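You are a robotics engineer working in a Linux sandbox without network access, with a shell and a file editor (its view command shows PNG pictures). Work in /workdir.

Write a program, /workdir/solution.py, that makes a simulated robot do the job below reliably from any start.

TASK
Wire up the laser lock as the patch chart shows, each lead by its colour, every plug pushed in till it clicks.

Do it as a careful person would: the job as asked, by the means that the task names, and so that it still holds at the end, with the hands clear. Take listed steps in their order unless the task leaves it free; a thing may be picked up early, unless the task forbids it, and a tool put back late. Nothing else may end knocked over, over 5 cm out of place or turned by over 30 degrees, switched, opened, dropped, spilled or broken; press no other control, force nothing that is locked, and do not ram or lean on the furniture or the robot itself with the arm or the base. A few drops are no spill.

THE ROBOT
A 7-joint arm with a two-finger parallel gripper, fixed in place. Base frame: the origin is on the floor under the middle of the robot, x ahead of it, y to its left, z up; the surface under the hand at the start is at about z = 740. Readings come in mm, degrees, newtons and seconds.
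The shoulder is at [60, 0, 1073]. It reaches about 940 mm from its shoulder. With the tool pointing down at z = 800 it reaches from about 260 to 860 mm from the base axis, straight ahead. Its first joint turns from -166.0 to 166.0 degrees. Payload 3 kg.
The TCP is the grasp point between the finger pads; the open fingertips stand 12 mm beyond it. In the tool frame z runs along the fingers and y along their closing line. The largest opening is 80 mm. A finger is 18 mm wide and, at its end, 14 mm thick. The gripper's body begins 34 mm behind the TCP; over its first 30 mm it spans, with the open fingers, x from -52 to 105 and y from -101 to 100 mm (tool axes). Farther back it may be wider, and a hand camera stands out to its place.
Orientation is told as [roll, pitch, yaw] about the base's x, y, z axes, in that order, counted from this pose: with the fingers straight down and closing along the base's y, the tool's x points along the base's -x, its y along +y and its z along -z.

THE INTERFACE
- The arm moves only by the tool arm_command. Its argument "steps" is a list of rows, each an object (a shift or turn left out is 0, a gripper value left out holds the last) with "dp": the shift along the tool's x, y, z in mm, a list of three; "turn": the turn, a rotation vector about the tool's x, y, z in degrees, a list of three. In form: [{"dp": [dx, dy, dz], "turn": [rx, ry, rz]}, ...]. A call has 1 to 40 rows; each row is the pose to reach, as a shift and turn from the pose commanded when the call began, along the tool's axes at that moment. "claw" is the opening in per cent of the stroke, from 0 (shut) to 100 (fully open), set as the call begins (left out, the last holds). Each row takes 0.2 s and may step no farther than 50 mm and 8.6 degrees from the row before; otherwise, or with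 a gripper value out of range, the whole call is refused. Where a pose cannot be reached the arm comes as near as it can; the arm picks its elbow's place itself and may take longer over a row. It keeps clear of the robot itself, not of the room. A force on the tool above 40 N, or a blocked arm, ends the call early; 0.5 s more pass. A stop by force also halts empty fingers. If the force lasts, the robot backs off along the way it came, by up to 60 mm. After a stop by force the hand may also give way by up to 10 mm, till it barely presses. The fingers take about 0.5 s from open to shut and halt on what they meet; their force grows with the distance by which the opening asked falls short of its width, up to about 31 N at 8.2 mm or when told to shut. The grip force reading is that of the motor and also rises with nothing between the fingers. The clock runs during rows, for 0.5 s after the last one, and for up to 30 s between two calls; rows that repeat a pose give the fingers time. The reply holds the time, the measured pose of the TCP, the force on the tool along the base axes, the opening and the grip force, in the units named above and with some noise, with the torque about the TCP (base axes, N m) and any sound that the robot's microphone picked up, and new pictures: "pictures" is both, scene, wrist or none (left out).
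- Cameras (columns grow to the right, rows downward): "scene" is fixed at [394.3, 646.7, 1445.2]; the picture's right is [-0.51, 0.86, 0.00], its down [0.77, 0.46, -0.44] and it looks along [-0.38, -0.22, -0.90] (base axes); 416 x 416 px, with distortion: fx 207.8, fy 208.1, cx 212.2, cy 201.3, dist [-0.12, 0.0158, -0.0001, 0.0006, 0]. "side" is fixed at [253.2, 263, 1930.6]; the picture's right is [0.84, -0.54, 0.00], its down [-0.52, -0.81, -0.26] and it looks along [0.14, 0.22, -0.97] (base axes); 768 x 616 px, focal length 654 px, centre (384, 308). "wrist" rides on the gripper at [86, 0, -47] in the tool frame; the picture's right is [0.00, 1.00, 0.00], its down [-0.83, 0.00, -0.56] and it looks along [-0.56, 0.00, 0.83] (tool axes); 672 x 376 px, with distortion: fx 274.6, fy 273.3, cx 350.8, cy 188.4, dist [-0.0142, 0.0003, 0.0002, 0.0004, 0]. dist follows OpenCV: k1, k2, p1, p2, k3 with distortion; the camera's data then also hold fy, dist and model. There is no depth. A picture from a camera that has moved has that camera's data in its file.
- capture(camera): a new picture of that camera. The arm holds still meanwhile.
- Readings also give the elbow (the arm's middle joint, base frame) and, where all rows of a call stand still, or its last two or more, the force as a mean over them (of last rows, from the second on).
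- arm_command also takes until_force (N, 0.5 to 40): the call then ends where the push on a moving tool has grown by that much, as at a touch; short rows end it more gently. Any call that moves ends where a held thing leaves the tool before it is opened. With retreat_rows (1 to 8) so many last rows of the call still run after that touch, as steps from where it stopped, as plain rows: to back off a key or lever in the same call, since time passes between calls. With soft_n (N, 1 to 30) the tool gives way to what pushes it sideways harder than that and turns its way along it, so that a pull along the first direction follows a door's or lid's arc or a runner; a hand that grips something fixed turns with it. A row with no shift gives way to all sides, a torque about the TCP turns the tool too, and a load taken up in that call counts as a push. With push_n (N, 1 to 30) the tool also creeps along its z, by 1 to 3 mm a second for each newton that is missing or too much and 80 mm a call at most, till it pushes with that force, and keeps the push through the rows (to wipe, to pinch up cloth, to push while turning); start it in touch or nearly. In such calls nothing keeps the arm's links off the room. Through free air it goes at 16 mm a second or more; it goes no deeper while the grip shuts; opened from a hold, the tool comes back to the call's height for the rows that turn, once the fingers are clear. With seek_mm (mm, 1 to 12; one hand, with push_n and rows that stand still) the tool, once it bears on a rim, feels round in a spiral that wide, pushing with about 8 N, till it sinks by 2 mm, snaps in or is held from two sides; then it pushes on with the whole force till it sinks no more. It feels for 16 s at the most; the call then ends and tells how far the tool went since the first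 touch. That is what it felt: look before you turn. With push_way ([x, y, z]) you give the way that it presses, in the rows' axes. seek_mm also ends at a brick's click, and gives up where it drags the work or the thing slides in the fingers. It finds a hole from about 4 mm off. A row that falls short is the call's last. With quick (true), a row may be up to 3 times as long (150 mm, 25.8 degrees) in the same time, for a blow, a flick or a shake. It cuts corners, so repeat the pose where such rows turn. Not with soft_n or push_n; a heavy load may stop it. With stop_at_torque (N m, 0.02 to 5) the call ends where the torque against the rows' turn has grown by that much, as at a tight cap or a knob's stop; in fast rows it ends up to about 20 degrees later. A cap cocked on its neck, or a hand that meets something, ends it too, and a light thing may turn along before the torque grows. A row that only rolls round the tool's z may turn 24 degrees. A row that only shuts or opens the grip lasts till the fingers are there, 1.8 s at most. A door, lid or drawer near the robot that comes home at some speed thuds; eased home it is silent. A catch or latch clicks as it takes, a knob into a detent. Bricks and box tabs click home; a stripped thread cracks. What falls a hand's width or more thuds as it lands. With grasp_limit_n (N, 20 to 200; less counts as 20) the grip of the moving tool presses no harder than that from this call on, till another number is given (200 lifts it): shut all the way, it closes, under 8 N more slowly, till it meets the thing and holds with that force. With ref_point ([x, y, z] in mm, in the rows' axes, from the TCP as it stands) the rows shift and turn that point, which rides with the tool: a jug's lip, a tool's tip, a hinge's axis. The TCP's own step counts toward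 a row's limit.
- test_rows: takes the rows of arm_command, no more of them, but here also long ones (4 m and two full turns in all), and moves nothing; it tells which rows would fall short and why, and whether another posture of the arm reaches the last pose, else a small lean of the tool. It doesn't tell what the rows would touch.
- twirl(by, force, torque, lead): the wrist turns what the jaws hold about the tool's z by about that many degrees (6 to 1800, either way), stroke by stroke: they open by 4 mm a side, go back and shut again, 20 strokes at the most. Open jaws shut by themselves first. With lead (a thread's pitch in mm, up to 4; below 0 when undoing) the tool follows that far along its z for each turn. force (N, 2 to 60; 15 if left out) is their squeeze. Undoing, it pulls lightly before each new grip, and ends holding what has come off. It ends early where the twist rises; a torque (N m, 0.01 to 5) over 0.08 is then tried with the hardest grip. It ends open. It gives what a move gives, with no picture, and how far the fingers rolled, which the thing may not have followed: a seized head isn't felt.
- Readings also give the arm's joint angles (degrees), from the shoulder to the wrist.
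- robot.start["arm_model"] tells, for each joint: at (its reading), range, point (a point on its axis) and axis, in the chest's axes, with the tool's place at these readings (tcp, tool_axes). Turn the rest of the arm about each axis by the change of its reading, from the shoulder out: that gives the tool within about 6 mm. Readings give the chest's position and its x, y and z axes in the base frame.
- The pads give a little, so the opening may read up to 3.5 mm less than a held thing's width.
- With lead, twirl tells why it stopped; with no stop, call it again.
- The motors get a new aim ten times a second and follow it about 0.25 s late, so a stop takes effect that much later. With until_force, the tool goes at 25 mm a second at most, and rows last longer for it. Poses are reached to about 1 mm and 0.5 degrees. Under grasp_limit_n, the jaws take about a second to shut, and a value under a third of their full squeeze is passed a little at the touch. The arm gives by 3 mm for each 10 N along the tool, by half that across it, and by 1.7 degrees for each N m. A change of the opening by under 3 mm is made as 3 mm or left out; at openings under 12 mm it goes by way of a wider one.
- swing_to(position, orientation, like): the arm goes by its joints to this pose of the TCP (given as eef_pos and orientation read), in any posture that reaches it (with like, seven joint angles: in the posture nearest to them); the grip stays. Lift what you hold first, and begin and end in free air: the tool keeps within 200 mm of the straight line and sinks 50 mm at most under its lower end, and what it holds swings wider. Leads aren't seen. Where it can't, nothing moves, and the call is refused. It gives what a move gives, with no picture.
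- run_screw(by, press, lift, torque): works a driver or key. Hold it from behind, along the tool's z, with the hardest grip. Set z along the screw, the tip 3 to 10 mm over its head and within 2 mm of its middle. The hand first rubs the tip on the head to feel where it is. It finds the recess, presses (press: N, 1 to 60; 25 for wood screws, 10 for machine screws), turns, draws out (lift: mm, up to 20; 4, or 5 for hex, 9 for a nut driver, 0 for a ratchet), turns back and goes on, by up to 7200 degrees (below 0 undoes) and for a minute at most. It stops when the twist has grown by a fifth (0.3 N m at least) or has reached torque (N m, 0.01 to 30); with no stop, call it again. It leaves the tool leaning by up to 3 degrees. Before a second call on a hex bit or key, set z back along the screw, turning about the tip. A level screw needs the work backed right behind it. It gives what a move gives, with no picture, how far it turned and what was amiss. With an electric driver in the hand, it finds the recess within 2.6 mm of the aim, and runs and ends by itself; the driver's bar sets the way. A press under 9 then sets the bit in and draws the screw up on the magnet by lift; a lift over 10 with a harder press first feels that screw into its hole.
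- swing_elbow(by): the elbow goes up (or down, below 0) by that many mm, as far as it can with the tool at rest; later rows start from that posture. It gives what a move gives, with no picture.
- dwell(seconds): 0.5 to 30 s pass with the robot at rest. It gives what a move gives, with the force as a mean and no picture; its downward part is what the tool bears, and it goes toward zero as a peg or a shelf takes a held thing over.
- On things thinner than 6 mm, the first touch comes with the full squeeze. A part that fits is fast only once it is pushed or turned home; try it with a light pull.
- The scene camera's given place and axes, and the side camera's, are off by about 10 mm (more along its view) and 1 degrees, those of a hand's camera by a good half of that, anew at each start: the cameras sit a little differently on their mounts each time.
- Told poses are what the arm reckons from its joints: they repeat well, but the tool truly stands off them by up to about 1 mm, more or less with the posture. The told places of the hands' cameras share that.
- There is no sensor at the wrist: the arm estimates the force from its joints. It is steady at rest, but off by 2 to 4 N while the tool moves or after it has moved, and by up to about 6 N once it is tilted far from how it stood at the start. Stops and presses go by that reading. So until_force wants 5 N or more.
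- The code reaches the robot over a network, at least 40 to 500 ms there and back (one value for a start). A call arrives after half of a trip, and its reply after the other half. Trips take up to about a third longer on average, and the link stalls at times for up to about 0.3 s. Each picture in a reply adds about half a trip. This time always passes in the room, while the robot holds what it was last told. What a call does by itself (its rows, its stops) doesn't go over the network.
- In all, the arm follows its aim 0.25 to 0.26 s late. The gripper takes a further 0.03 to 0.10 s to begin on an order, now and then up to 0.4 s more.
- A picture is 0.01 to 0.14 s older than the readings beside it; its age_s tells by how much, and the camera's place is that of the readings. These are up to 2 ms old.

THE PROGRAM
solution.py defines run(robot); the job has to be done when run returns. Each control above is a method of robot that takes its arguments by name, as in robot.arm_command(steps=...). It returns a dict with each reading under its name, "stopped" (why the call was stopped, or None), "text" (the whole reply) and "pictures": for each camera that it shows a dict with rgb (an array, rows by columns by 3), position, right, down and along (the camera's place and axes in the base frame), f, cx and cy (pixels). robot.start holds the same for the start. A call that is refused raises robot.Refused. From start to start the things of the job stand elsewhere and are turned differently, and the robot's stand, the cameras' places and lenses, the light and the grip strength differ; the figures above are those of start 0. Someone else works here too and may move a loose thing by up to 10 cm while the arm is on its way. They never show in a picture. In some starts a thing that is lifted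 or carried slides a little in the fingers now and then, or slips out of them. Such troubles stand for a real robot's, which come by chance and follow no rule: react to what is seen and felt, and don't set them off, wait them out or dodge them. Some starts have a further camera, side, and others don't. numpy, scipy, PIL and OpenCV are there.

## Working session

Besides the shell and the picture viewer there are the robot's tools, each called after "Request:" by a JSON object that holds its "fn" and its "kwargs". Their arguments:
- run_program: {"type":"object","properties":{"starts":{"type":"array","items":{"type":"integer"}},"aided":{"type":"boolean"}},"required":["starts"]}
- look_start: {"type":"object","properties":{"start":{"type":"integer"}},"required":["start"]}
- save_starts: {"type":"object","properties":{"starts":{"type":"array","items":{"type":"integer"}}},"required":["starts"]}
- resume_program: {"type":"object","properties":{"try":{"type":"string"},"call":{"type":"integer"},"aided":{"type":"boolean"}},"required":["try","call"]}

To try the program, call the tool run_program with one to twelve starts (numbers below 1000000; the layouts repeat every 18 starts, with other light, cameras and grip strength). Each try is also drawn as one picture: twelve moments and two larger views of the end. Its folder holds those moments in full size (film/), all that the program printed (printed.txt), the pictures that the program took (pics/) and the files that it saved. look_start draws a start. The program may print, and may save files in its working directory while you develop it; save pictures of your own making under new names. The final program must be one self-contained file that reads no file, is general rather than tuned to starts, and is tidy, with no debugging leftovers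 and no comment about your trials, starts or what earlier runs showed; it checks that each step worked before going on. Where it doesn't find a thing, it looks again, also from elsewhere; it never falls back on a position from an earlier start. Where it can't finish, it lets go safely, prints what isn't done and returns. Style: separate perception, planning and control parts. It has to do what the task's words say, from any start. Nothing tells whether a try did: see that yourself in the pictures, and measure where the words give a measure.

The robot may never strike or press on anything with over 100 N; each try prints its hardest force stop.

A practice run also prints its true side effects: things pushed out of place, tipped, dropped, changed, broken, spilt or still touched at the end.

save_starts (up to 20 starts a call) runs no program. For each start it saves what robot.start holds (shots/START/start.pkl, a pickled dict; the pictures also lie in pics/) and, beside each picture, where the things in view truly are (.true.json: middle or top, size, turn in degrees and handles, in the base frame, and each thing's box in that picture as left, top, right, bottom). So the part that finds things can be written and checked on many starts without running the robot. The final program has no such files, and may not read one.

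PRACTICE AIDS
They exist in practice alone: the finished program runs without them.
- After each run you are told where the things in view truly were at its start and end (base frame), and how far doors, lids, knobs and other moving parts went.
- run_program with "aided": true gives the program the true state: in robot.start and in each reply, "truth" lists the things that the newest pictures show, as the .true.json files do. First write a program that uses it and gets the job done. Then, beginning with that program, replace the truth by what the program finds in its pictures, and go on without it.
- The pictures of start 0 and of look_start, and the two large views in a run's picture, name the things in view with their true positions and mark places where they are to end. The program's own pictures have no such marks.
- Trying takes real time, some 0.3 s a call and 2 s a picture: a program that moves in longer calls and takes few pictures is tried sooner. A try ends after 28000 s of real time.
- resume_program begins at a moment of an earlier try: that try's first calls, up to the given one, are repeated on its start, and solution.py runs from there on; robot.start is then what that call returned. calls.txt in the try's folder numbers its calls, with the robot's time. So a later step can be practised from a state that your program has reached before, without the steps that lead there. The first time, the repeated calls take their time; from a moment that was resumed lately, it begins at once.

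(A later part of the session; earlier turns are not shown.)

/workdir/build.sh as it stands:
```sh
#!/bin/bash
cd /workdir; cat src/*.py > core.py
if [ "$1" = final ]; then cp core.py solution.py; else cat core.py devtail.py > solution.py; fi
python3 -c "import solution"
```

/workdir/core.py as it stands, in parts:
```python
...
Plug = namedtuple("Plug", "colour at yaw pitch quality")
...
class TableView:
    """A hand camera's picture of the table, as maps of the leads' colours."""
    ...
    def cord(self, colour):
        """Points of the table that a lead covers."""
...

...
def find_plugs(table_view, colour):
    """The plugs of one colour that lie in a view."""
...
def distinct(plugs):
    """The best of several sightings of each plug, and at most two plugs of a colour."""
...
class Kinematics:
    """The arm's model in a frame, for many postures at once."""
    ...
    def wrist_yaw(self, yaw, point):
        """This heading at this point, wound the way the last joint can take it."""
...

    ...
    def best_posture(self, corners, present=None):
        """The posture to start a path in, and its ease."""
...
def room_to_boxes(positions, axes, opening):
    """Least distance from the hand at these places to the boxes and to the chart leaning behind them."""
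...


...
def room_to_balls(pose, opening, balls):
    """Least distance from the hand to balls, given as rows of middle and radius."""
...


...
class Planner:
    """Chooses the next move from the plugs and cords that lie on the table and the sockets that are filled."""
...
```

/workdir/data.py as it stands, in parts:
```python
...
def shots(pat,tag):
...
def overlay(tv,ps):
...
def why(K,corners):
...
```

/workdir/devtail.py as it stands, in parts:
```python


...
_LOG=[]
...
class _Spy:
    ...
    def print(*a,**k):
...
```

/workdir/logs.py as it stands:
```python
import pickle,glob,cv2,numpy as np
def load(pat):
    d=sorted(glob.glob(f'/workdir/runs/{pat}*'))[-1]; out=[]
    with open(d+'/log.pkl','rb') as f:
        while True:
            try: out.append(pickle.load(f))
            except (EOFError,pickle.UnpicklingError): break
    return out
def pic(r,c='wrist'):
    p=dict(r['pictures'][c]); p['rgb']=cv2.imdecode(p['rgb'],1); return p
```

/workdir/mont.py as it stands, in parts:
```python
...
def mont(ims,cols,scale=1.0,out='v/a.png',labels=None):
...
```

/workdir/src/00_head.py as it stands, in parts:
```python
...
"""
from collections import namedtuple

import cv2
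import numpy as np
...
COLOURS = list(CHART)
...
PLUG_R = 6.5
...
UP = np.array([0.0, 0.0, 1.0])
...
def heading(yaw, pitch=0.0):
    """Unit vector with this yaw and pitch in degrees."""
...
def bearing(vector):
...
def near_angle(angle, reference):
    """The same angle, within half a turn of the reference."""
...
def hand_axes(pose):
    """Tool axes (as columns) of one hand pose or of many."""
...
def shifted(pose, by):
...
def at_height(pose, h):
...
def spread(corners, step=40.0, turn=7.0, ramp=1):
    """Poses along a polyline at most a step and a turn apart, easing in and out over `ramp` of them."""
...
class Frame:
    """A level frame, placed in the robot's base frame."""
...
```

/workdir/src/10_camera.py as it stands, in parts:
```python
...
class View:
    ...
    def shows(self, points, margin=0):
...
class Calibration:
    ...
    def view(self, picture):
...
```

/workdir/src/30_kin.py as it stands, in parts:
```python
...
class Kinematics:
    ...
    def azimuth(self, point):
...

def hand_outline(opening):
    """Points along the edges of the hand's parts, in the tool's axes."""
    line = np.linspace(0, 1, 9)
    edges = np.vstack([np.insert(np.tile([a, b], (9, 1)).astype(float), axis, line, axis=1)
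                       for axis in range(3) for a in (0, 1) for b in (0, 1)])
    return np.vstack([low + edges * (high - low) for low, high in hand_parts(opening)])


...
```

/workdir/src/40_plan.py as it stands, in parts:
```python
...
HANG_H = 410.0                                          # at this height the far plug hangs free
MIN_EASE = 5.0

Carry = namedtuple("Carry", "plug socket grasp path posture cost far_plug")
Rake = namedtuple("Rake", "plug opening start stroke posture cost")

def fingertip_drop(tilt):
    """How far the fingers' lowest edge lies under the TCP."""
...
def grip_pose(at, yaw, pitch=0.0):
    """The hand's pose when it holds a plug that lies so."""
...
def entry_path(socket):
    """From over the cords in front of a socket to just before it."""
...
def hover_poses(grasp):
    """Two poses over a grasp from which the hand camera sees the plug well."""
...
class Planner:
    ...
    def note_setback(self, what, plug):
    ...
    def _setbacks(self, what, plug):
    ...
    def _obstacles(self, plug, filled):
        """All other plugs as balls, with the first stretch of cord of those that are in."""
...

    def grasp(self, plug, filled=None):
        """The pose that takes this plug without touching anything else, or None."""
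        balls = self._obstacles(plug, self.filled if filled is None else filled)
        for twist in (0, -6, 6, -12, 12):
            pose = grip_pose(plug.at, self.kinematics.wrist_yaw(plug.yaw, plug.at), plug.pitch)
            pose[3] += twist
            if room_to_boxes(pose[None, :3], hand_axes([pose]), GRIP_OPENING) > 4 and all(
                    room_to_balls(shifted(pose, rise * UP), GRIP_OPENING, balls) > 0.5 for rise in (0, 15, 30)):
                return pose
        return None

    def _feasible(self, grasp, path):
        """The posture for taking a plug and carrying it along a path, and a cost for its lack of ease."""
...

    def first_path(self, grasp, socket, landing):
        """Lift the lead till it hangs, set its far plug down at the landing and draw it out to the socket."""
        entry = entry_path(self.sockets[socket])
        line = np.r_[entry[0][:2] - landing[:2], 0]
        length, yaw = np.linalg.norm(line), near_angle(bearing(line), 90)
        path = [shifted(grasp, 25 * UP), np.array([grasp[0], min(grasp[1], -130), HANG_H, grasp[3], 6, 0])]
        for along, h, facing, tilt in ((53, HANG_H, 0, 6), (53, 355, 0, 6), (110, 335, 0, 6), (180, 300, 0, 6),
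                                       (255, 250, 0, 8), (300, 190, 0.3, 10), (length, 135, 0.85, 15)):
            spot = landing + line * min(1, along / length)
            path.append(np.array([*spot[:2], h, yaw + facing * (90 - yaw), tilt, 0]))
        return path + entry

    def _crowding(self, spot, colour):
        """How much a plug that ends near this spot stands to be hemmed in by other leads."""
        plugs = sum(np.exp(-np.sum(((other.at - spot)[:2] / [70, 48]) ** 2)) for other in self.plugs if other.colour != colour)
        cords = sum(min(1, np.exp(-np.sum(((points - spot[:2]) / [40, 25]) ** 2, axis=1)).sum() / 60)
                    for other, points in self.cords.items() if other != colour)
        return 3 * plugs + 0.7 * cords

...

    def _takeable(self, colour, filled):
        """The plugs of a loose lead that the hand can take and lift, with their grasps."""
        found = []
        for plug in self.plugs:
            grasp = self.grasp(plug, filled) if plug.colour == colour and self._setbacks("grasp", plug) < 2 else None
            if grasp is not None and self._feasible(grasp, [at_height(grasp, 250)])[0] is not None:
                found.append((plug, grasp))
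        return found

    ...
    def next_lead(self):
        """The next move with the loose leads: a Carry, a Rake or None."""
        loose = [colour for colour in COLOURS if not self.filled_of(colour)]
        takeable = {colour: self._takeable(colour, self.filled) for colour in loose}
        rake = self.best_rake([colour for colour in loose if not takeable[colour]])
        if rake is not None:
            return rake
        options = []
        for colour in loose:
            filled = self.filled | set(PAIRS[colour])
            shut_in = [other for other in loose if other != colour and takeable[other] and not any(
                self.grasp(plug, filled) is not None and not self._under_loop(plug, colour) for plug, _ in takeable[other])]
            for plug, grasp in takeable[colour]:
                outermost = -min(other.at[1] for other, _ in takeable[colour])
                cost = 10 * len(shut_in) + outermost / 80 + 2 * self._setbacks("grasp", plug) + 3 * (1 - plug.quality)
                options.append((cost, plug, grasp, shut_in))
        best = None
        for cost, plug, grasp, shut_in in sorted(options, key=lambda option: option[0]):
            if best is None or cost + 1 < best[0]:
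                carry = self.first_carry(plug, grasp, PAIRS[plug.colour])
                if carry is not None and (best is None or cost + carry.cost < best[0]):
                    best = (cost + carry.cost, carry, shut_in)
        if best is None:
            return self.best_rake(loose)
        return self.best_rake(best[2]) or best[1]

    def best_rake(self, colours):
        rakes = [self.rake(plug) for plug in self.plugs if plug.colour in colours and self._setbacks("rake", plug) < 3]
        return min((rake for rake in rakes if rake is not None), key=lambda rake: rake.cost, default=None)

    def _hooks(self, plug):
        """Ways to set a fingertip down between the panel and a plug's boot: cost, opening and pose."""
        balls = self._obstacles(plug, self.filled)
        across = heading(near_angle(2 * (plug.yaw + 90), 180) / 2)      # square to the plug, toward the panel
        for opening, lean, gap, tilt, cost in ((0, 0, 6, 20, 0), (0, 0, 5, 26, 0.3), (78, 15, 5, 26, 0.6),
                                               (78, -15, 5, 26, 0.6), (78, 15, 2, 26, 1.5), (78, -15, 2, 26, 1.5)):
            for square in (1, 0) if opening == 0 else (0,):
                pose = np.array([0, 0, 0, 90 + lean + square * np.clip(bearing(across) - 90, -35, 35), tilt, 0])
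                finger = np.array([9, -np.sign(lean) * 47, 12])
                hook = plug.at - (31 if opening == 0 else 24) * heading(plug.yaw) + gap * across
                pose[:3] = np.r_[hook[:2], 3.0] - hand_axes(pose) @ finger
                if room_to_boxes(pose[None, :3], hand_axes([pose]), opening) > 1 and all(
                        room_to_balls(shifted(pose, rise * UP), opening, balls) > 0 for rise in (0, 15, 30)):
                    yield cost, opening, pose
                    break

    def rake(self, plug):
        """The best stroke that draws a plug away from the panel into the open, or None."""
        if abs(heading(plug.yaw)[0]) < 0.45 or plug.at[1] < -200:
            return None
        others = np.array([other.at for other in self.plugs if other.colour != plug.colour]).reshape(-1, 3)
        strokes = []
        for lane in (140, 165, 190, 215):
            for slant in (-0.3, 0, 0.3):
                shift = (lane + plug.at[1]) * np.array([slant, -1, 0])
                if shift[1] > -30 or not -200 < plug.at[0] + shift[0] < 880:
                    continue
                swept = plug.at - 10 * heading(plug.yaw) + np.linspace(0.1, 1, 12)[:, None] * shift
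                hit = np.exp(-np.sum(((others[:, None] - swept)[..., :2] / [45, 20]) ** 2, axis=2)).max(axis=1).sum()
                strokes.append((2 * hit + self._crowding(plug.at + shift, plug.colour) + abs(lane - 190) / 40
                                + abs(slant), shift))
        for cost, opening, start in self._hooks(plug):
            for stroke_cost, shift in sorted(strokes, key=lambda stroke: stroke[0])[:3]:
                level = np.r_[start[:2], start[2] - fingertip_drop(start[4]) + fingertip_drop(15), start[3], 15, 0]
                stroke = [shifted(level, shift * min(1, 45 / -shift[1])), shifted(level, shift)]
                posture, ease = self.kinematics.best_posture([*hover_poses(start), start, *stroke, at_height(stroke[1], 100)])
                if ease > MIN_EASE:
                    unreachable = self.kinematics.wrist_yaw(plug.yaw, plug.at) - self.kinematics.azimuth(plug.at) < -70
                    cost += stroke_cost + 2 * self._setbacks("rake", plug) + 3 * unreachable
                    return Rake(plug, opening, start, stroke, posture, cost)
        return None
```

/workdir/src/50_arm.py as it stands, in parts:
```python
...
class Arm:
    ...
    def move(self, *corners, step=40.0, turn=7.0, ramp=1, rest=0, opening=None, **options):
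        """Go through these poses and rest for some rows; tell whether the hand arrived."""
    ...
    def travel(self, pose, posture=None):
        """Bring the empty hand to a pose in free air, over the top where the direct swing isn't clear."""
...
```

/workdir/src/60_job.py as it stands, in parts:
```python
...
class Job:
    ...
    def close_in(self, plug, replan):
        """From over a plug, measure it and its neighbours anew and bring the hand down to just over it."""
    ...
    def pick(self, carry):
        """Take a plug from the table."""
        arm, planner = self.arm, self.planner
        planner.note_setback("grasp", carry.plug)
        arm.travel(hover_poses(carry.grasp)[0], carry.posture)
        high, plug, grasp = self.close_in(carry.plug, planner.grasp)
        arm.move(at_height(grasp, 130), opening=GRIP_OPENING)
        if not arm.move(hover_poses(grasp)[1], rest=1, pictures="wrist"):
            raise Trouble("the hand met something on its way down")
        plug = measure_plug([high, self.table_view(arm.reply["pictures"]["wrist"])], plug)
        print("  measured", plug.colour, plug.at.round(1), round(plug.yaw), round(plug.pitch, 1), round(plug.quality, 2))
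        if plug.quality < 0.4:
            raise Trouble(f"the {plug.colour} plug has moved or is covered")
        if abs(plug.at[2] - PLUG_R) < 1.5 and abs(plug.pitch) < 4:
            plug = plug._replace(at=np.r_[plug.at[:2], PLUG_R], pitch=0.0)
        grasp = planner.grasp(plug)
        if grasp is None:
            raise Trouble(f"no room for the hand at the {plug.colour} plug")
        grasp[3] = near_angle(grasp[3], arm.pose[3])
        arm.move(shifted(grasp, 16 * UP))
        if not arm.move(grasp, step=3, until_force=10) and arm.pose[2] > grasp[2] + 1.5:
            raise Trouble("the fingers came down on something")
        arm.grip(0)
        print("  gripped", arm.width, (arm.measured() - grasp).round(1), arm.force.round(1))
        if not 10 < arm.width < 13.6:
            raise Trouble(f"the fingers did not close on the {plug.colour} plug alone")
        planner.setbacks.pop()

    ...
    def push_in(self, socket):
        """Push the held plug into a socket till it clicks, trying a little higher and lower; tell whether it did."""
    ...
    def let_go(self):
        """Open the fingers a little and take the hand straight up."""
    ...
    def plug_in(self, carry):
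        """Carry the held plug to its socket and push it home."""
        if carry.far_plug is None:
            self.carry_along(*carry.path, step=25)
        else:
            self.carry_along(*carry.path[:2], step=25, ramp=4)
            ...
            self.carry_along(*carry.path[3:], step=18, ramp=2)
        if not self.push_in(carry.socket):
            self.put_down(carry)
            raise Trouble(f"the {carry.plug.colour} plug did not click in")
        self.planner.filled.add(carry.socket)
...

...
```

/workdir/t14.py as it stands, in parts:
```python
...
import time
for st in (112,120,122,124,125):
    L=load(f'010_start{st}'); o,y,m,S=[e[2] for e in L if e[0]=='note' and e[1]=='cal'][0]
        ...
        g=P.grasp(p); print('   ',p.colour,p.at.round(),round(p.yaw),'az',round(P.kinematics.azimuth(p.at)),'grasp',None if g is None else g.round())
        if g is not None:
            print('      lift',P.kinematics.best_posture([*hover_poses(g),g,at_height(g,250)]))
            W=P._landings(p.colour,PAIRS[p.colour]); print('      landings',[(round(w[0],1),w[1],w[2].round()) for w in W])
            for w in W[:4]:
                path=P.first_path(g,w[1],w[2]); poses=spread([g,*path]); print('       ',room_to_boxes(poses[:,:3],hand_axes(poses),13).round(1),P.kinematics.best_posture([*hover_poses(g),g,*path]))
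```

```bash
cd /workdir && python3 - <<'EOF'
s=open('src/40_plan.py').read()
a=s.index('    def first_path(')
b=s.index('    def _crowding(')
s=s[:a]+'''    def _lifting(self, grasp):
        """Peel a lead off the table till it hangs, ending where the arm moves easily."""
        spot = grasp[:2] - 100 * heading(grasp[3])[:2]
        out = np.array([spot[0], min(spot[1], -130)]) - self.kinematics.shoulder[:2]
        out *= np.clip(np.linalg.norm(out), 400, 660) / np.linalg.norm(out)
        return [shifted(grasp, 25 * UP), np.array([*(self.kinematics.shoulder[:2] + out), HANG_H, grasp[3], 6, 0])]

    def first_path(self, grasp, socket, landing):
        """Lift the lead till it hangs, set its far plug down at the landing and draw it out to the socket."""
        entry = entry_path(self.sockets[socket])
        line = np.r_[entry[0][:2] - landing[:2], 0]
        length, yaw = np.linalg.norm(line), near_angle(bearing(line), 90)
        path = self._lifting(grasp)
        for along, h, facing, tilt in ((53, HANG_H, 0, 6), (53, 355, 0, 6), (110, 335, 0, 6), (180, 300, 0, 6),
                                       (255, 250, 0, 8), (300, 190, 0.3, 10), (length, 135, 0.85, 15)):
            spot = landing + line * min(1, along / length)
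            path.append(np.array([*spot[:2], h, yaw + facing * (90 - yaw), tilt, 0]))
        return path + entry

'''+s[b:]
s=s.replace("self._feasible(grasp, [at_height(grasp, 250)])[0] is not None","self._feasible(grasp, self._lifting(grasp))[0] is not None")
a=s.index('    def _hooks(')
s=s[:a]+'''    def _hooks(self, plug):
        """Ways to set a fingertip down between the panel and a plug's boot, cheapest first: cost, opening and pose."""
        balls = self._obstacles(plug, self.filled)
        along = heading(plug.yaw)
        across = heading(near_angle(2 * (plug.yaw + 90), 180) / 2)      # square to the plug, toward the panel
        ways = sorted((abs(turn) / 60 + (opening > 0) * 0.5 + (tilt - 20) / 30 + (6 - gap) / 4, turn, opening, edge, tilt, gap)
                      for turn in (0, -15, 15, -30, 30, -60, 60, -90, 90) for tilt in (20, 26) for gap in (6, 4, 2)
                      for opening, edge in ((0, (-14, 14)), (78, (39, 53)), (78, (-53, -39))))
        for cost, turn, opening, edge, tilt, gap in ways:
            pose = np.array([0, 0, 0, bearing(across) + turn, tilt, 0])
            tip = np.array([[x, y, 12] for x in (-9, 9) for y in edge]) @ hand_axes(pose).T
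            pose[:3] = plug.at - (17 + (tip @ along).max()) * along + (gap - (tip @ across).min()) * across
            pose[2] = fingertip_drop(tilt) + 3
            if room_to_boxes(pose[None, :3], hand_axes([pose]), opening) > 1 and all(
                    room_to_balls(shifted(pose, rise * UP), opening, balls) > 0 for rise in (0, 15, 30)):
                yield cost, opening, pose

    def _strokes(self, plug):
        """Shifts that bring a plug into the open, cheapest first, with their costs."""
        others = np.array([other.at for other in self.plugs if other.colour != plug.colour]).reshape(-1, 3)
        strokes = []
        for lane in (135, 160, 185, 210):
            for slant in (-0.3, 0, 0.3):
                shift = (lane + plug.at[1]) * np.array([slant, -1, 0])
                spot = plug.at + shift
                if shift[1] > -30 or not -200 < spot[0] < 880:
                    continue
                swept = plug.at - 10 * heading(plug.yaw) + np.linspace(0.1, 1, 12)[:, None] * shift
                hit = np.exp(-np.sum(((others[:, None] - swept)[..., :2] / [45, 20]) ** 2, axis=2)).max(axis=1).sum()
                strokes.append((2 * hit + self._crowding(spot, plug.colour) + abs(lane - 185) / 40 + abs(slant), shift))
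        checked = []
        for cost, shift in sorted(strokes, key=lambda stroke: stroke[0])[:5]:
            spot = plug.at + shift
            grasp = grip_pose(spot, self.kinematics.wrist_yaw(bearing(heading(plug.yaw) - [0, 0.5, 0]), spot))
            checked.append((cost + min(4, self._feasible(grasp, self._lifting(grasp))[1]), shift))
        return sorted(checked, key=lambda stroke: stroke[0])

    def rake(self, plug):
        """The best stroke that draws a plug away from the panel into the open, or None."""
        if abs(heading(plug.yaw)[0]) < 0.45 or plug.at[1] < -180:
            return None
        strokes = self._strokes(plug)[:2]
        for cost, opening, start in islice(self._hooks(plug), 6):
            level = np.r_[start[:2], fingertip_drop(15) + 3, start[3], 15, 0]
            for stroke_cost, shift in strokes:
                stroke = [shifted(level, shift * min(1, 45 / -shift[1])), shifted(level, shift)]
                poses = spread([start, *stroke], 10)
                posture, ease = self.kinematics.best_posture([*hover_poses(start), start, *stroke, at_height(stroke[1], 100)])
                if ease > MIN_EASE and room_to_boxes(poses[:, :3], hand_axes(poses), opening) > 0.5:
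                    return Rake(plug, opening, start, stroke, posture, cost + stroke_cost + 2 * self._setbacks("rake", plug))
        return None


'''
open('src/40_plan.py','w').write(s)
h=open('src/00_head.py').read()
h=h.replace("from collections import namedtuple\n","from collections import namedtuple\nfrom itertools import islice\n")
open('src/00_head.py','w').write(h)
EOF
./build.sh && python3 t13.py
```

```text
112 14 17.7 rake yellow[480, -75] o0; rake orange[-140, -23] o0; rake green[288, -76] o0; red>4@-86 c2.3; yellow>2@-179 c3.9; rake white[751, -31] o78; purple>9@690 c1.4; black>15@436 c1.3; orange>14@396 c0.8; rake green[288, -135] o0; white>6@538 c0.0; blue>7@578 c0.0
116 16 7.2 rake yellow[812, -15] o0; rake green[35, -88] o0; white>6@548 c0.8; orange>14@374 c1.1; blue>7@588 c1.1; green>5@-46 c0.4; purple>13@334 c0.5; black>15@414 c0.9; red>4@-74 c1.1; yellow>2@375 c4.1
120 14 19.2 rake black[-90, -84] o0; rake green[-136, 7] o0; rake white[463, -58] o0; rake purple[751, -75] o0; white>8@118 c0.4; purple>9@690 c1.5; blue>7@578 c1.8; red>4@-86 c1.1; black>12@291 c1.5; green>5@-46 c0.9; yellow>2@375 c2.3
122 16 8.7 rake green[-116, 19] o0; rake white[397, -39] o0; rake orange[257, -133] o0; rake purple[308, -67] o0; black>12@845 c0.5; green>5@-46 c0.7; yellow>2@-167 c1.3; orange>11@805 c0.9; red>4@-86 c1.3; rake white[426, -135] o0; purple>9@701 c0.0; white>6@548 c0.3; blue>7@578 c0.0
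124 16 16.9 rake purple[804, -68] o0; rake orange[-55, -40] o78; rake white[320, -71] o0; white>8@118 c0.3; green>5@508 c2.5; blue>10@211 c0.1; orange>11@251 c1.5; black>12@291 c1.5; purple>9@158 c1.2; red>4@-86 c0.0; yellow>2@365 c2.1
125 14 10.0 rake orange[23, -46] o0; rake yellow[727, -38] o0; black>12@835 c0.4; white>8@118 c0.7; purple>13@334 c1.6; orange>11@805 c0.7; blue>10@211 c0.0; red>4@-74 c1.1; yellow>2@375 c4.5
```

```bash
cd /workdir && sed -i 's/for st in (112,120,122,124,125)/np.set_printoptions(suppress=True,linewidth=200,precision=1)\nfor st in (112,120,125)/; s/for w in W\[:4\]/for w in W[:1]/; s/^        if g is not None:/        print("      hooks",[(round(c,1),o,q.round()) for c,o,q in islice(P._hooks(p),2)],[(round(c,1),s.round()) for c,s in P._strokes(p)])\n        if g is not None:/' t14.py && python3 t14.py
```

```text
112 14 [  98. -545.  334.] rake yellow[480, -75] o0; rake orange[-140, -23] o0; rake green[288, -76] o0; red>4@-86 c2.3; yellow>2@-179 c3.9; rake white[751, -31] o78; purple>9@690 c1.4; black>15@436 c1.3; orange>14@396 c0.8; rake green[288, -135] o0; white>6@538 c0.0; blue>7@578 c0.0
    green [ 288. -185.    6.] 298 az 62 grasp [ 283. -176.   17.  -62.   21.    0.]
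      hooks [(0.0, 0, array([ 283., -153.,   17.,   28.,   20.,    0.])), (0.2, 0, array([ 281., -154.,   18.,   28.,   26.,    0.]))] []
      lift (array([ 57.9,  25.5, -75. , 141.8,  12.8,  47.1, 123. ]), np.float64(-6.882945875831695))
      landings [(0.0, 5, array([ -58., -205.,    0.])), (0.0, 3, array([ 417., -205.,    0.])), (0.2, 5, array([ -68., -190.,    0.])), (0.2, 3, array([ 427., -190.,    0.])), (0.2, 3, array([ 405., -220.,    0.])), (np.float64(0.3), 5, array([ -46., -220.,    0.])), (1.2, 5, array([ 510., -205.,    0.])), (1.2, 3, array([-151., -205.,    0.])), (1.4, 5, array([ 520., -190.,    0.])), (1.4, 5, array([ 498., -220.,    0.])), (1.4, 3, array([-161., -190.,    0.])), (1.4, 3, array([-139., -220.,    0.]))]
        9.7 (array([ 57.9,  25.5, -75. , 141.8,  12.8,  47.1, 123. ]), np.float64(-22.889565761823768))
    green [-57.   0.   6.] 165 az 106 grasp None
      hooks [] [(np.float64(0.0), array([   0., -185.,    0.])), (np.float64(0.3), array([ -56., -185.,    0.])), (np.float64(0.3), array([  56., -185.,    0.])), (np.float64(0.6), array([   0., -160.,    0.])), (np.float64(0.8), array([   0., -210.,    0.]))]
120 14 [ 158. -604.  333.] rake black[-90, -84] o0; rake green[-136, 7] o0; rake white[463, -58] o0; rake purple[751, -75] o0; white>8@118 c0.4; purple>9@690 c1.5; blue>7@578 c1.8; red>4@-86 c1.1; black>12@291 c1.5; green>5@-46 c0.9; yellow>2@375 c2.3
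    orange [329. -30.   6.] 0 az 73 grasp None
      hooks [] [(np.float64(4.0), array([   0., -155.,    0.])), (np.float64(4.3), array([ -46., -155.,    0.])), (np.float64(4.3), array([  46., -155.,    0.])), (np.float64(4.6), array([   0., -130.,    0.])), (np.float64(4.6), array([   0., -180.,    0.]))]
    orange [-26. -25.   6.] 177 az 108 grasp None
      hooks [] [(np.float64(0.0), array([   0., -160.,    0.])), (np.float64(0.3), array([ -48., -160.,    0.])), (np.float64(0.3), array([  48., -160.,    0.])), (np.float64(0.6), array([   0., -135.,    0.])), (np.float64(0.6), array([   0., -185.,    0.]))]
125 14 [ 391. -612.  334.] rake orange[23, -46] o0; rake yellow[727, -38] o0; black>12@835 c0.4; white>8@118 c0.7; purple>13@334 c1.6; orange>11@805 c0.7; blue>10@211 c0.0; red>4@-74 c1.1; yellow>2@375 c4.5
    green [268. -14.   6.] -2 az 102 grasp None
      hooks [] [(np.float64(0.3), array([ -51., -171.,    0.])), (np.float64(0.8), array([   0., -196.,    0.])), (np.float64(4.0), array([   0., -171.,    0.])), (np.float64(4.3), array([  51., -171.,    0.])), (np.float64(4.6), array([   0., -146.,    0.]))]
    green [-86.  15.   6.] 172 az 127 grasp None
      hooks [(2.0, 78, array([-70., -20.,  17.,  -8.,  20.,   0.])), (2.2, 78, array([-71., -20.,  18.,  -8.,  26.,   0.]))] [(np.float64(0.0), array([   0., -200.,    0.])), (np.float64(0.3), array([ -60., -200.,    0.])), (np.float64(0.3), array([  60., -200.,    0.])), (np.float64(0.6), array([   0., -175.,    0.])), (np.float64(0.6), array([   0., -225.,    0.]))]
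```

```bash
cd /workdir && python3 - <<'EOF'
s=open('src/40_plan.py').read()
s=s.replace('''Carry = namedtuple("Carry", "plug socket grasp path posture cost far_plug")
''','''# A carry without a socket takes its plug backward and only lays the lead down in a better place.
Carry = namedtuple("Carry", "plug socket grasp path posture cost far_plug")
''')
s=s.replace('''    def grasp(self, plug, filled=None):
        """The pose that takes this plug without touching anything else, or None."""
        balls = self._obstacles(plug, self.filled if filled is None else filled)
''','''    def grasp(self, plug, filled=None, backward=False):
        """The pose that takes this plug without touching anything else, or None."""
        balls = self._obstacles(plug, self.filled if filled is None else filled)
        if backward:
            plug = plug._replace(at=plug.at - 14.5 * heading(plug.yaw, plug.pitch), yaw=plug.yaw + 180, pitch=-plug.pitch)
''')
a=s.index('    def _lifting(')
b=s.index('    def _crowding(')
s=s[:a]+'''    def _lifting(self, grasp, backward=False):
        """Peel a lead off the table till it hangs, ending where the arm moves easily."""
        spot = grasp[:2] + (100 if backward else -100) * heading(grasp[3])[:2]
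        out = np.array([spot[0], min(spot[1], -130)]) - self.kinematics.shoulder[:2]
        out *= np.clip(np.linalg.norm(out), 400, 660) / np.linalg.norm(out)
        return [shifted(grasp, 25 * UP), np.array([*(self.kinematics.shoulder[:2] + out), HANG_H, grasp[3], 6, 0])]

    @staticmethod
    def _laying(landing, end, yaw):
        """Set a hanging lead's far plug down at the landing and draw the lead out toward an end pose."""
        line = np.r_[end[:2] - landing[:2], 0]
        length = np.linalg.norm(line)
        return [np.array([*(landing + line * min(1, along / length))[:2], h, yaw + turned * (end[3] - yaw), tilt, 0])
                for along, h, turned, tilt in ((53, HANG_H, 0, 6), (53, 355, 0, 6), (110, 335, 0, 6), (180, 300, 0, 6),
                                               (255, 250, 0, 8), (300, 190, 0.3, 10), (length, 135, 0.85, 15))]

    def first_path(self, grasp, socket, landing):
        """Lift a lead, lay it out from the landing and bring its plug to the socket."""
        entry = entry_path(self.sockets[socket])
        yaw = near_angle(bearing(entry[0][:2] - landing[:2]), 90)
        return self._lifting(grasp) + self._laying(landing, entry[0], yaw) + entry

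'''+s[b:]
s=s.replace('''    def _takeable(self''','''    def turn_about(self, plug):
        """For a plug that can only be taken backward: lay its lead out so that its other plug is easy to take."""
        grasp = self.grasp(plug, backward=True)
        if grasp is None or self._setbacks("grasp", plug) > 1:
            return None
        places = [np.array([u, -lane, PLUG_R]) for u in range(-130, 500, 70) for lane in (140, 170, 200)]
        costs = [self._crowding(spot, plug.colour) + self._crowding(spot + [330, 0, 0], plug.colour) / 3 for spot in places]
        for index in np.argsort(costs)[:12]:
            far = Plug(plug.colour, places[index], 180.0, 0.0, 1.0)
            end, next_grasp = grip_pose(far.at + [312, 0, 4], 180), grip_pose(far.at, 190)
            path = self._lifting(grasp, True) + self._laying(far.at - [12, 0, 0], end, 180) + [shifted(end, 15 * UP)]
            posture, strain = self._feasible(grasp, path + [end])
            if posture is not None and self._feasible(next_grasp, self._lifting(next_grasp))[0] is not None:
                return Carry(plug, None, grasp, path, posture, 3 + costs[index] + strain, far)
        return None

    def _takeable(self''')
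s=s.replace('''        rake = self.best_rake([colour for colour in loose if not takeable[colour]])
        if rake is not None:
            return rake
''','''        helper = self._best_helper([colour for colour in loose if not takeable[colour]])
        if helper is not None:
            return helper
''')
s=s.replace('''            return self.best_rake(loose)
        return self.best_rake(best[2]) or best[1]
''','''            return self._best_helper(loose)
        return self._best_helper(best[2]) or best[1]
''')
a=s.index('    def best_rake(')
b=s.index('    def _strokes(')
s=s[:a]+'''    def _best_helper(self, colours):
        """The best move that makes one of these leads easier to take, or None."""
        moves = [way(plug) for plug in self.plugs if plug.colour in colours for way in (self.rake, self.turn_about)]
        return min((move for move in moves if move is not None), key=lambda move: move.cost, default=None)

    def _hooks(self, plug):
        """Ways to set a fingertip down between the panel and a plug, cheapest first: cost, opening and pose."""
        balls = self._obstacles(plug, self.filled)
        along = heading(plug.yaw)
        across = heading(near_angle(2 * (plug.yaw + 90), 180) / 2)      # square to the plug, toward the panel
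        ways = sorted((abs(turn) / 60 + (opening > 0) * 0.5 + (tilt - 20) / 20 + cost, turn, tilt, opening, edge, front, gap)
                      for turn in (0, -10, 10, -20, 20, -35, 35, -50, 50, -70, 70, -90, 90) for tilt in (20, 26, 30)
                      for opening, edge in ((0, (-14, 14)), (78, (39, 53)), (78, (-53, -39)))
                      for cost, front, gap in ((0, -17, 6), (0.4, -17, 4), (1, -17, 2), (1, 0, 9), (2, 10, 9)))
        for cost, turn, tilt, opening, edge, front, gap in ways:
            pose = np.array([0, 0, 0, bearing(across) + turn, tilt, 0])
            tip = np.array([[x, y, 12] for x in (-9, 9) for y in edge]) @ hand_axes(pose).T
            pose[:3] = plug.at + (front - (tip @ along).max()) * along + (gap - (tip @ across).min()) * across
            pose[2] = fingertip_drop(tilt) + 3
            if (pose[3] > self.kinematics.azimuth(pose) - 100 and room_to_boxes(pose[None, :3], hand_axes([pose]), opening) > 0
                    and all(room_to_balls(shifted(pose, rise * UP), opening, balls) > 0 for rise in (0, 15, 30))):
                yield cost, opening, pose

'''+s[b:]
s=s.replace('''        if abs(heading(plug.yaw)[0]) < 0.45 or plug.at[1] < -180:
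            return None''','''        if abs(heading(plug.yaw)[0]) < 0.45 or plug.at[1] < -180 or self._setbacks("rake", plug) > 2:
            return None''')
s=s.replace("room_to_boxes(poses[:, :3], hand_axes(poses), opening) > 0.5","room_to_boxes(poses[:, :3], hand_axes(poses), opening) > -0.5")
open('src/40_plan.py','w').write(s)

k=open('src/30_kin.py').read()
k=k.replace('''def hand_outline(opening):''','''@lru_cache
def hand_outline(opening):''')
open('src/30_kin.py','w').write(k)
h=open('src/00_head.py').read()
h=h.replace("from itertools import islice\n","from functools import lru_cache\nfrom itertools import islice\n")
open('src/00_head.py','w').write(h)

j=open('src/60_job.py').read()
j=j.replace('''        planner.note_setback("grasp", carry.plug)
        arm.travel(hover_poses(carry.grasp)[0], carry.posture)
        high, plug, grasp = self.close_in(carry.plug, planner.grasp)
''','''        planner.note_setback("grasp", carry.plug)
        grasp_for = partial(planner.grasp, backward=carry.socket is None)
        arm.travel(hover_poses(carry.grasp)[0], carry.posture)
        high, plug, grasp = self.close_in(carry.plug, grasp_for)
''').replace("        grasp = planner.grasp(plug)\n","        grasp = grasp_for(plug)\n")
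j=j.replace('''        if not self.push_in(carry.socket):
''','''        if carry.socket is None:
            self.arm.move(shifted(self.arm.pose, -15 * UP), step=4, until_force=8)
            self.let_go()
            return
        if not self.push_in(carry.socket):
''')
open('src/60_job.py','w').write(j)
h=open('src/00_head.py').read()
h=h.replace("from functools import lru_cache\n","from functools import lru_cache, partial\n")
open('src/00_head.py','w').write(h)
t=open('t13.py').read()
t=t.replace("        else:\n","        elif m.socket is None:\n            out.append(f'turn {m.plug.colour}@{m.far_plug.at[:2]}'); P.plugs=[p for p in P.plugs if p.colour!=m.plug.colour]+[m.far_plug,m.far_plug._replace(at=m.far_plug.at+[330,0,0],yaw=0)]\n        else:\n")
open('t13.py','w').write(t)
EOF
./build.sh && python3 t13.py
```

```text
112 16 17.4 rake yellow[480, -75] o0; rake orange[-140, -23] o0; rake green[288, -76] o0; red>4@-86 c2.3; yellow>2@-179 c3.9; rake white[751, -31] o0; purple>9@690 c1.4; black>15@436 c1.3; orange>14@396 c0.8; turn green@[ -60. -140.]; green>5@-46 c0.2; white>6@538 c0.0; blue>7@578 c0.0
116 16 7.1 rake yellow[812, -15] o0; rake green[35, -88] o0; white>6@548 c0.8; orange>14@374 c1.1; blue>7@588 c1.1; green>5@-46 c0.4; purple>13@334 c0.5; black>15@414 c0.9; red>4@-74 c1.1; yellow>2@375 c4.1
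120 16 23.2 rake black[-90, -84] o0; rake green[-136, 7] o78; rake orange[-26, -25] o78; rake white[463, -58] o0; rake purple[751, -75] o0; white>6@526 c0.7; purple>9@690 c1.5; blue>7@578 c1.8; red>4@-86 c1.4; black>12@291 c1.5; orange>11@251 c1.2; yellow>2@375 c2.3; green>3@415 c0.3
122 16 9.9 rake green[-116, 19] o0; rake white[397, -39] o0; rake orange[257, -133] o0; rake purple[308, -67] o0; black>12@845 c0.5; green>5@-46 c0.7; yellow>2@-167 c1.3; orange>11@805 c0.9; red>4@-86 c1.3; rake white[426, -135] o0; purple>9@701 c0.0; white>6@548 c0.3; blue>7@578 c0.0
124 16 20.7 rake orange[-55, -40] o78; rake purple[450, -24] o78; rake white[320, -71] o0; white>8@118 c0.3; purple>9@158 c1.4; green>5@508 c2.5; blue>10@211 c0.1; orange>11@251 c1.5; black>12@291 c1.5; red>4@-86 c0.0; yellow>2@365 c2.1
125 14 15.6 rake orange[23, -46] o0; rake yellow[727, -38] o0; black>12@835 c0.4; white>8@118 c0.7; purple>13@334 c1.6; orange>11@805 c0.7; blue>10@211 c0.0; red>4@-74 c1.1; yellow>2@375 c4.5
```

```bash
cd /workdir && cat > t15.py <<'EOF'
from data import *
np.set_printoptions(suppress=True,linewidth=200,precision=1)
st=125
L=load(f'010_start{st}'); o,y,m,S=[e[2] for e in L if e[0]=='note' and e[1]=='cal'][0]
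P=Planner(Kinematics(L[0][1],Frame(o,y)),S); V=[TableView(v,v.hand,v.opening,[]) for v in shots(f'010_start{st}','survey')]
P.plugs=distinct([p for v in V for c in COLOURS for p in find_plugs(v,c)]); P.cords={c:np.vstack([v.cord(c) for v in V]) for c in COLOURS}
print(y,P.kinematics.mast)
for p in sorted(P.plugs,key=lambda p:p.at[0]): print(p.colour,p.at,round(p.yaw))
p=[p for p in P.plugs if p.colour=='green' and p.at[0]<0][0]
for c,o,s in islice(P._hooks(p),6):
    print(c,o,s); why(P.kinematics,[*hover_poses(s),s,shifted(s,[0,-180,0])])
from mont import mont
mont([overlay(v,[p for p in P.plugs if v.view.shows(p.at)]) for v in V[:4]],2,1.3)
EOF
python3 t15.py
```

```text
-45.002424606368635 [ 119.  -650.4 -739.4]
blue [-133.2 -222.     6.5] 178
black [-131.6 -114.7    6.5] 170
green [-86.3  15.1   6.5] 172
orange [ 23.2 -45.9   6.5] 172
black [ 218.9 -177.2    6.5] 350
blue [ 223.6 -231.3    6.5] 1
green [268.2 -14.1   6.5] -2
red [ 368.3 -217.9    6.5] 178
yellow [370.1 -38.5   6.5] 180
purple [ 373.9 -148.7    6.5] 179
orange [375.5 -99.8   6.5] 352
white [ 453.3 -107.6    6.5] 184
red [ 724.2 -218.3    6.5] 0
yellow [726.7 -37.6   6.5] 3
purple [ 730.6 -150.6    6.5] -1
white [809.5 -93.2   6.5] 3
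1.6333333333333335 78 [-85.7  63.9  17.7  32.3  26.    0. ]
ease -850.2 limits [[-164.0, -99.0, -164.0, 6.0, -164.0, -33.0, -209.0], [164.0, 99.0, 164.0, 174.0, 164.0, 179.0, 119.0]]
    [-103.   53.  140.   32.   26.    0.] [ 84.  85.  38.  11. -65.  93. 104.] ease [-758.5] dq 25.0
    [-94.  59.  98.  32.  26.   0.] [ 74.  77.  37.  36. -63.  85. 113.] ease [-793.5] dq 25.0
    [-86.  64.  55.  32.  26.   0.] [ 83.  91.  34.  11. -61.  86. 105.] ease [-792.1] dq 25.0
    [-86.  58.  18.  32.  26.   0.] [ 75.  82.  32.  36. -60.  78. 115.] ease [-850.2] dq 25.0
    [-86.  14.  18.  32.  26.   0.] [ 80.  84.  25.  30. -53.  78. 114.] ease [-514.2] dq 7.0
    [-86. -29.  18.  32.  26.   0.] [ 75.  72.  28.  55. -56.  72. 125.] ease [-5.8] dq 25.0
    [-86. -73.  18.  32.  26.   0.] [ 73.  65.  28.  69. -57.  69. 132.] ease [-12.6] dq 14.0
    [ -86. -116.   18.   32.   26.    0.] [ 73.  60.  29.  79. -57.  67. 137.] ease [-18.3] dq 10.0
1.8333333333333335 78 [-86.6  63.3  17.9  32.3  30.    0. ]
ease -915.3 limits [[-164.0, -99.0, -164.0, 6.0, -164.0, -33.0, -209.0], [164.0, 99.0, 164.0, 174.0, 164.0, 179.0, 119.0]]
    [-103.   53.  140.   32.   30.    0.] [ 85.  85.  39.  12. -69.  94. 105.] ease [-844.9] dq 25.0
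    [-95.  58.  98.  32.  30.   0.] [ 75.  76.  38.  37. -67.  87. 115.] ease [-848.] dq 25.0
    [-87.  63.  55.  32.  30.   0.] [ 83.  91.  35.  12. -66.  88. 106.] ease [-887.5] dq 25.0
    [-87.  57.  18.  32.  30.   0.] [ 75.  82.  33.  37. -65.  80. 117.] ease [-915.3] dq 25.0
    [-87.  14.  18.  32.  30.   0.] [ 81.  86.  31.  28. -62.  82. 116.] ease [-454.8] dq 9.0
    [-87. -30.  18.  32.  30.   0.] [ 74.  75.  34.  52. -65.  78. 127.] ease [-7.7] dq 24.0
    [-87. -73.  18.  32.  30.   0.] [ 71.  69.  35.  67. -66.  76. 134.] ease [-15.1] dq 14.0
    [ -87. -117.   18.   32.   30.    0.] [ 70.  64.  36.  77. -66.  74. 140.] ease [-21.1] dq 10.0
1.9833333333333334 78 [-95.3  52.5  17.9  47.3  30.    0. ]
ease -414.2 limits [[-164.0, -99.0, -164.0, 6.0, -164.0, -33.0, -209.0], [164.0, 99.0, 164.0, 174.0, 164.0, 179.0, 119.0]]
    [-109.   38.  140.   47.   30.    0.] [ 90.  81.  -5.  18. -25.  80.  91.] ease [-1.9] dq 11.0
    [-102.   45.   98.   47.   30.    0.] [ 90.  83.  -8.  21. -22.  76.  92.] ease [-295.6] dq 4.0
    [-95.  53.  55.  47.  30.   0.] [ 91.  97. -19.   2. -11.  79.  89.] ease [-162.3] dq 19.0
    [-95.  47.  18.  47.  30.   0.] [ 93.  87. -20.  27. -10.  67.  94.] ease [-414.2] dq 24.0
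    [-95.   3.  18.  47.  30.   0.] [ 90. 101.  -3.  -0. -28.  80.  94.] ease [-279.6] dq 27.0
    [-95. -40.  18.  47.  30.   0.] [ 93. 110.  -3. -16. -28.  87.  93.] ease [-21.8] dq 16.0
    [-95. -84.  18.  47.  30.   0.] [ 95. 117.  -3. -27. -28.  92.  94.] ease [-32.8] dq 11.0
    [ -95. -127.   18.   47.   30.    0.] [ 98. 122.  -3. -35. -28.  97.  95.] ease [-41.4] dq 9.0
2.0333333333333337 78 [-86.   61.9  17.7  32.3  26.    0. ]
ease -820.2 limits [[-164.0, -99.0, -164.0, 6.0, -164.0, -33.0, -209.0], [164.0, 99.0, 164.0, 174.0, 164.0, 179.0, 119.0]]
    [-103.   51.  140.   32.   26.    0.] [ 84.  85.  38.  11. -65.  93. 104.] ease [-731.] dq 25.0
    [-94.  57.  98.  32.  26.   0.] [ 74.  77.  37.  36. -63.  85. 113.] ease [-763.5] dq 25.0
    [-86.  62.  55.  32.  26.   0.] [ 83.  91.  34.  11. -61.  86. 105.] ease [-762.7] dq 25.0
    [-86.  56.  18.  32.  26.   0.] [ 75.  82.  32.  36. -60.  78. 115.] ease [-820.2] dq 25.0
    [-86.  12.  18.  32.  26.   0.] [ 82.  89.  28.  22. -54.  81. 112.] ease [-177.1] dq 14.0
    [-86. -31.  18.  32.  26.   0.] [ 93. 103.  30.  -6. -55.  88. 105.] ease [-11.6] dq 27.0
    [-86. -75.  18.  32.  26.   0.] [100. 110.  31. -19. -54.  93. 103.] ease [-25.3] dq 14.0
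    [ -86. -118.   18.   32.   26.    0.] [106. 115.  32. -29. -54.  96. 102.] ease [-35.3] dq 10.0
2.1333333333333333 0 [-72.4  35.   17.7  32.3  26.    0. ]
ease -102.7 limits [[-164.0, -99.0, -164.0, 6.0, -164.0, -33.0, -209.0], [164.0, 99.0, 164.0, 174.0, 164.0, 179.0, 119.0]]
    [-89.  24. 140.  32.  26.   0.] [ 99.  72. -29.  38.   2.  77. 100.] ease [-17.3] dq 10.0
    [-81.  30.  98.  32.  26.   0.] [ 96.  78. -29.  32.   3.  77. 100.] ease [-8.3] dq 6.0
    [-72.  35.  55.  32.  26.   0.] [ 93.  85. -28.  25.   3.  77. 101.] ease [-102.7] dq 7.0
    [-72.  29.  18.  32.  26.   0.] [ 91.  93. -27.  14.   2.  79. 103.] ease [-81.4] dq 11.0
    [-72. -14.  18.  32.  26.   0.] [ 88. 102. -27.  -4.   2.  88. 105.] ease [-10.4] dq 18.0
    [-72. -58.  18.  32.  26.   0.] [ 87. 110. -28. -19.   1.  96. 108.] ease [-25.] dq 15.0
    [ -72. -101.   18.   32.   26.    0.] [ 87. 115. -28. -30.   1. 101. 110.] ease [-35.7] dq 11.0
    [ -72. -145.   18.   32.   26.    0.] [ 87. 120. -29. -38.   1. 106. 113.] ease [-44.3] dq 9.0
2.2333333333333334 78 [-86.8  61.4  17.9  32.3  30.    0. ]
ease -884.8 limits [[-164.0, -99.0, -164.0, 6.0, -164.0, -33.0, -209.0], [164.0, 99.0, 164.0, 174.0, 164.0, 179.0, 119.0]]
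    [-104.   51.  140.   32.   30.    0.] [ 85.  85.  39.  12. -69.  94. 105.] ease [-819.1] dq 25.0
    [-95.  56.  98.  32.  30.   0.] [ 75.  76.  38.  37. -67.  86. 115.] ease [-817.8] dq 25.0
    [-87.  61.  55.  32.  30.   0.] [ 83.  91.  35.  12. -66.  88. 106.] ease [-859.5] dq 25.0
    [-87.  55.  18.  32.  30.   0.] [ 75.  82.  33.  37. -65.  80. 117.] ease [-884.8] dq 25.0
    [-87.  12.  18.  32.  30.   0.] [ 80.  85.  31.  30. -62.  81. 116.] ease [-517.9] dq 7.0
    [-87. -32.  18.  32.  30.   0.] [ 75.  74.  33.  53. -64.  77. 127.] ease [-7.8] dq 23.0
    [-87. -75.  18.  32.  30.   0.] [ 72.  68.  34.  67. -64.  75. 134.] ease [-15.1] dq 14.0
    [ -87. -119.   18.   32.   30.    0.] [ 71.  63.  35.  77. -64.  73. 140.] ease [-21.] dq 10.0
```

View /workdir/v/a.png

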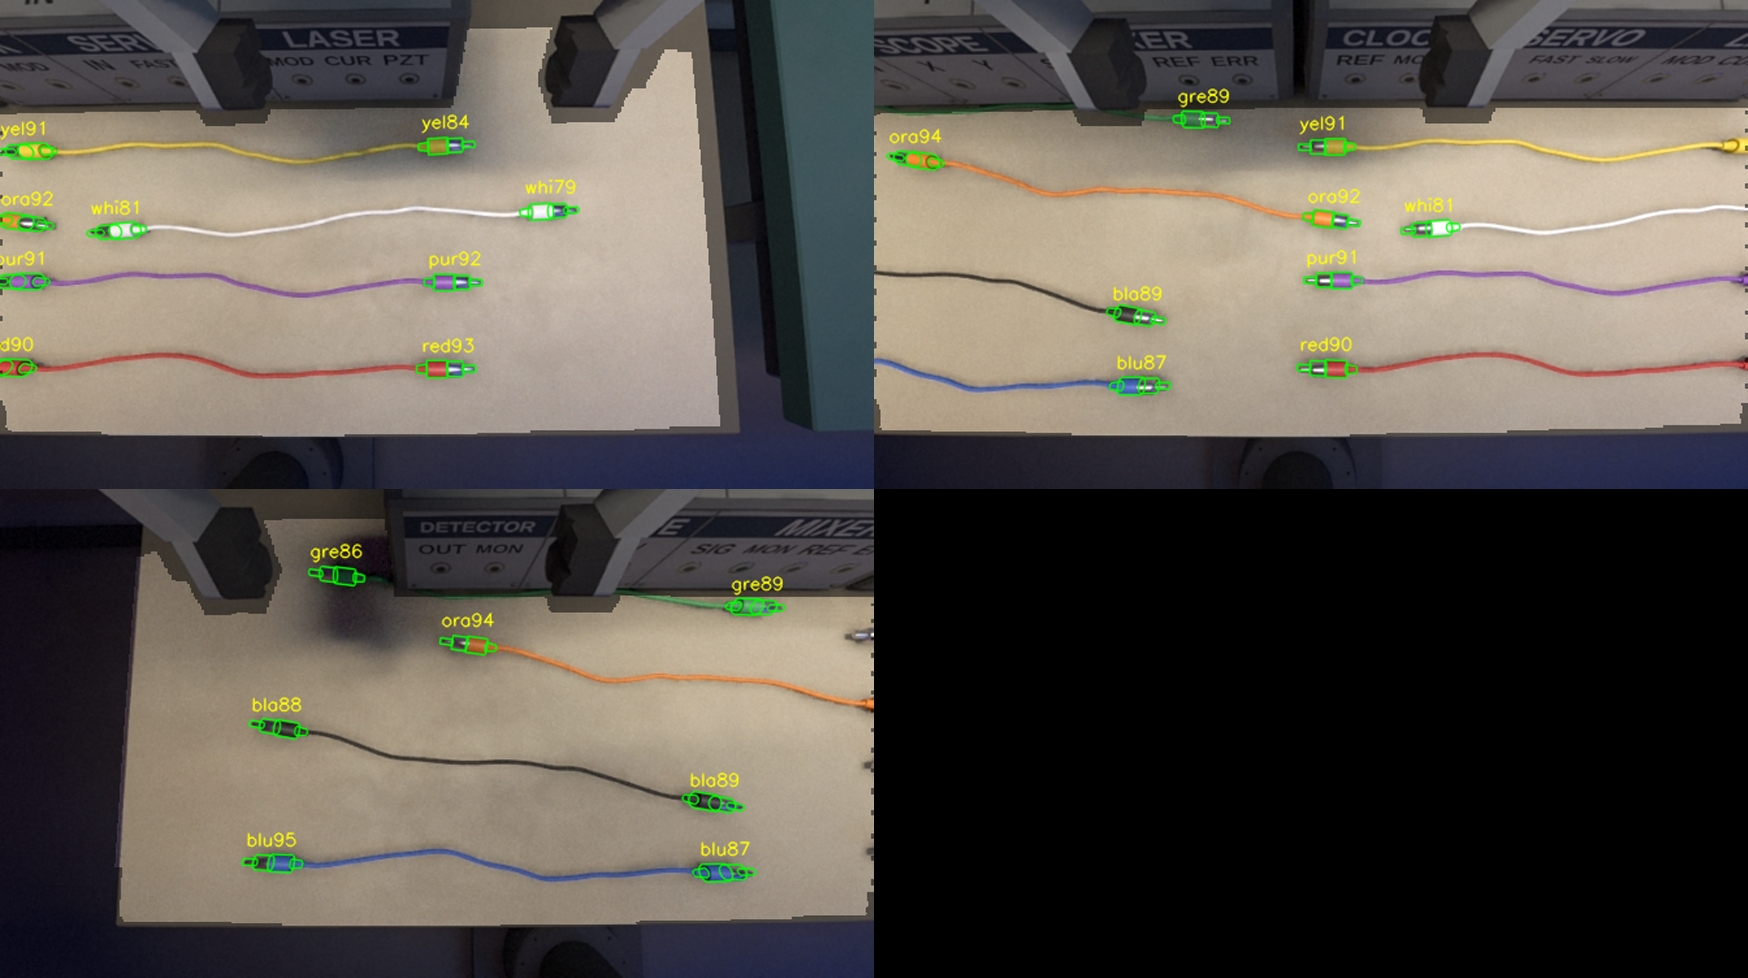

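```bash
cd /workdir && cat > t15.py <<'EOF'
from data import *
import time
np.set_printoptions(suppress=True,linewidth=200,precision=1)
st=125
L=load(f'010_start{st}'); o,y,m,S=[e[2] for e in L if e[0]=='note' and e[1]=='cal'][0]
P=Planner(Kinematics(L[0][1],Frame(o,y)),S); V=[TableView(v,v.hand,v.opening,[]) for v in shots(f'010_start{st}','survey')]
P.plugs=distinct([p for v in V for c in COLOURS for p in find_plugs(v,c)]); P.cords={c:np.vstack([v.cord(c) for v in V]) for c in COLOURS}
p=[p for p in P.plugs if p.colour=='green' and p.at[0]<0][0]
t=time.time()
for c,o,s in P._hooks(p):
    e=P.kinematics.best_posture([*hover_poses(s),s])[1]; e2=P.kinematics.best_posture([*hover_poses(s),s,shifted(s,[0,-130,0])])[1]
    print(round(c,1),o,s,round(e),round(e2))
print(time.time()-t)
EOF
python3 t15.py
```

```text
1.6 78 [-85.7  63.9  17.7  32.3  26.    0. ] -935 -904
1.8 78 [-86.6  63.3  17.9  32.3  30.    0. ] -988 -969
2.0 78 [-95.3  52.5  17.9  47.3  30.    0. ] -379 -417
2.0 78 [-86.   61.9  17.7  32.3  26.    0. ] -903 -874
2.1 0 [-72.4  35.   17.7  32.3  26.    0. ] -159 -142
2.2 78 [-86.8  61.4  17.9  32.3  30.    0. ] -961 -938
2.3 78 [-100.9   70.    17.4   32.3   20.     0. ] -1191 -1148
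2.3 0 [-73.3  34.4  17.9  32.3  30.    0. ] -216 -204
2.4 78 [-110.8   60.5   17.7   47.3   26.     0. ] -727 -706
2.6 78 [-95.6  50.6  17.9  47.3  30.    0. ] -285 -265
2.6 78 [-111.5   59.8   17.9   47.3   30.     0. ] -735 -700
2.6 78 [-86.2  59.9  17.7  32.3  26.    0. ] -872 -844
2.6 78 [-102.1   69.1   17.7   32.3   26.     0. ] -1253 -1249
2.8 0 [-81.   37.1  17.4  32.3  20.    0. ] -221 -263
2.8 78 [-87.1  59.4  17.9  32.3  30.    0. ] -934 -907
2.8 78 [-103.    68.6   17.9   32.3   30.     0. ] -1305 -1309
2.9 0 [-80.7  33.9  17.7  47.3  26.    0. ] 22 14
3.1 0 [-81.4  33.1  17.9  47.3  30.    0. ] 21 12
3.1 0 [-82.3  36.3  17.7  32.3  26.    0. ] -591 -488
3.3 78 [-110.8   71.3   17.4   32.3   20.     0. ] -1362 -1319
3.3 0 [-83.2  35.8  17.9  32.3  30.    0. ] -471 -452
3.4 78 [-120.7   61.9   17.7   47.3   26.     0. ] -901 -886
3.6 78 [-121.4   61.1   17.9   47.3   30.     0. ] -903 -875
3.6 78 [-112.1   70.5   17.7   32.3   26.     0. ] -1415 -1420
3.8 78 [-112.9   69.9   17.9   32.3   30.     0. ] -1469 -1473
3.8 78 [-63.8  -7.8  17.9  32.3  30.    0. ] 18 4
0.4472477436065674
```

```bash
cd /workdir && sed -i 's/in islice(self._hooks(plug), 6)/in islice(self._hooks(plug), 30)/' src/40_plan.py && ./build.sh && python3 t13.py | tail -1
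```

```text
125 16 9.4 rake orange[23, -46] o0; rake yellow[727, -38] o0; rake green[-86, 15] o0; black>12@835 c0.4; white>8@118 c0.7; purple>13@334 c1.6; orange>11@805 c0.7; green>5@-56 c0.7; blue>10@211 c0.0; red>4@-74 c1.1; yellow>2@375 c4.5
```

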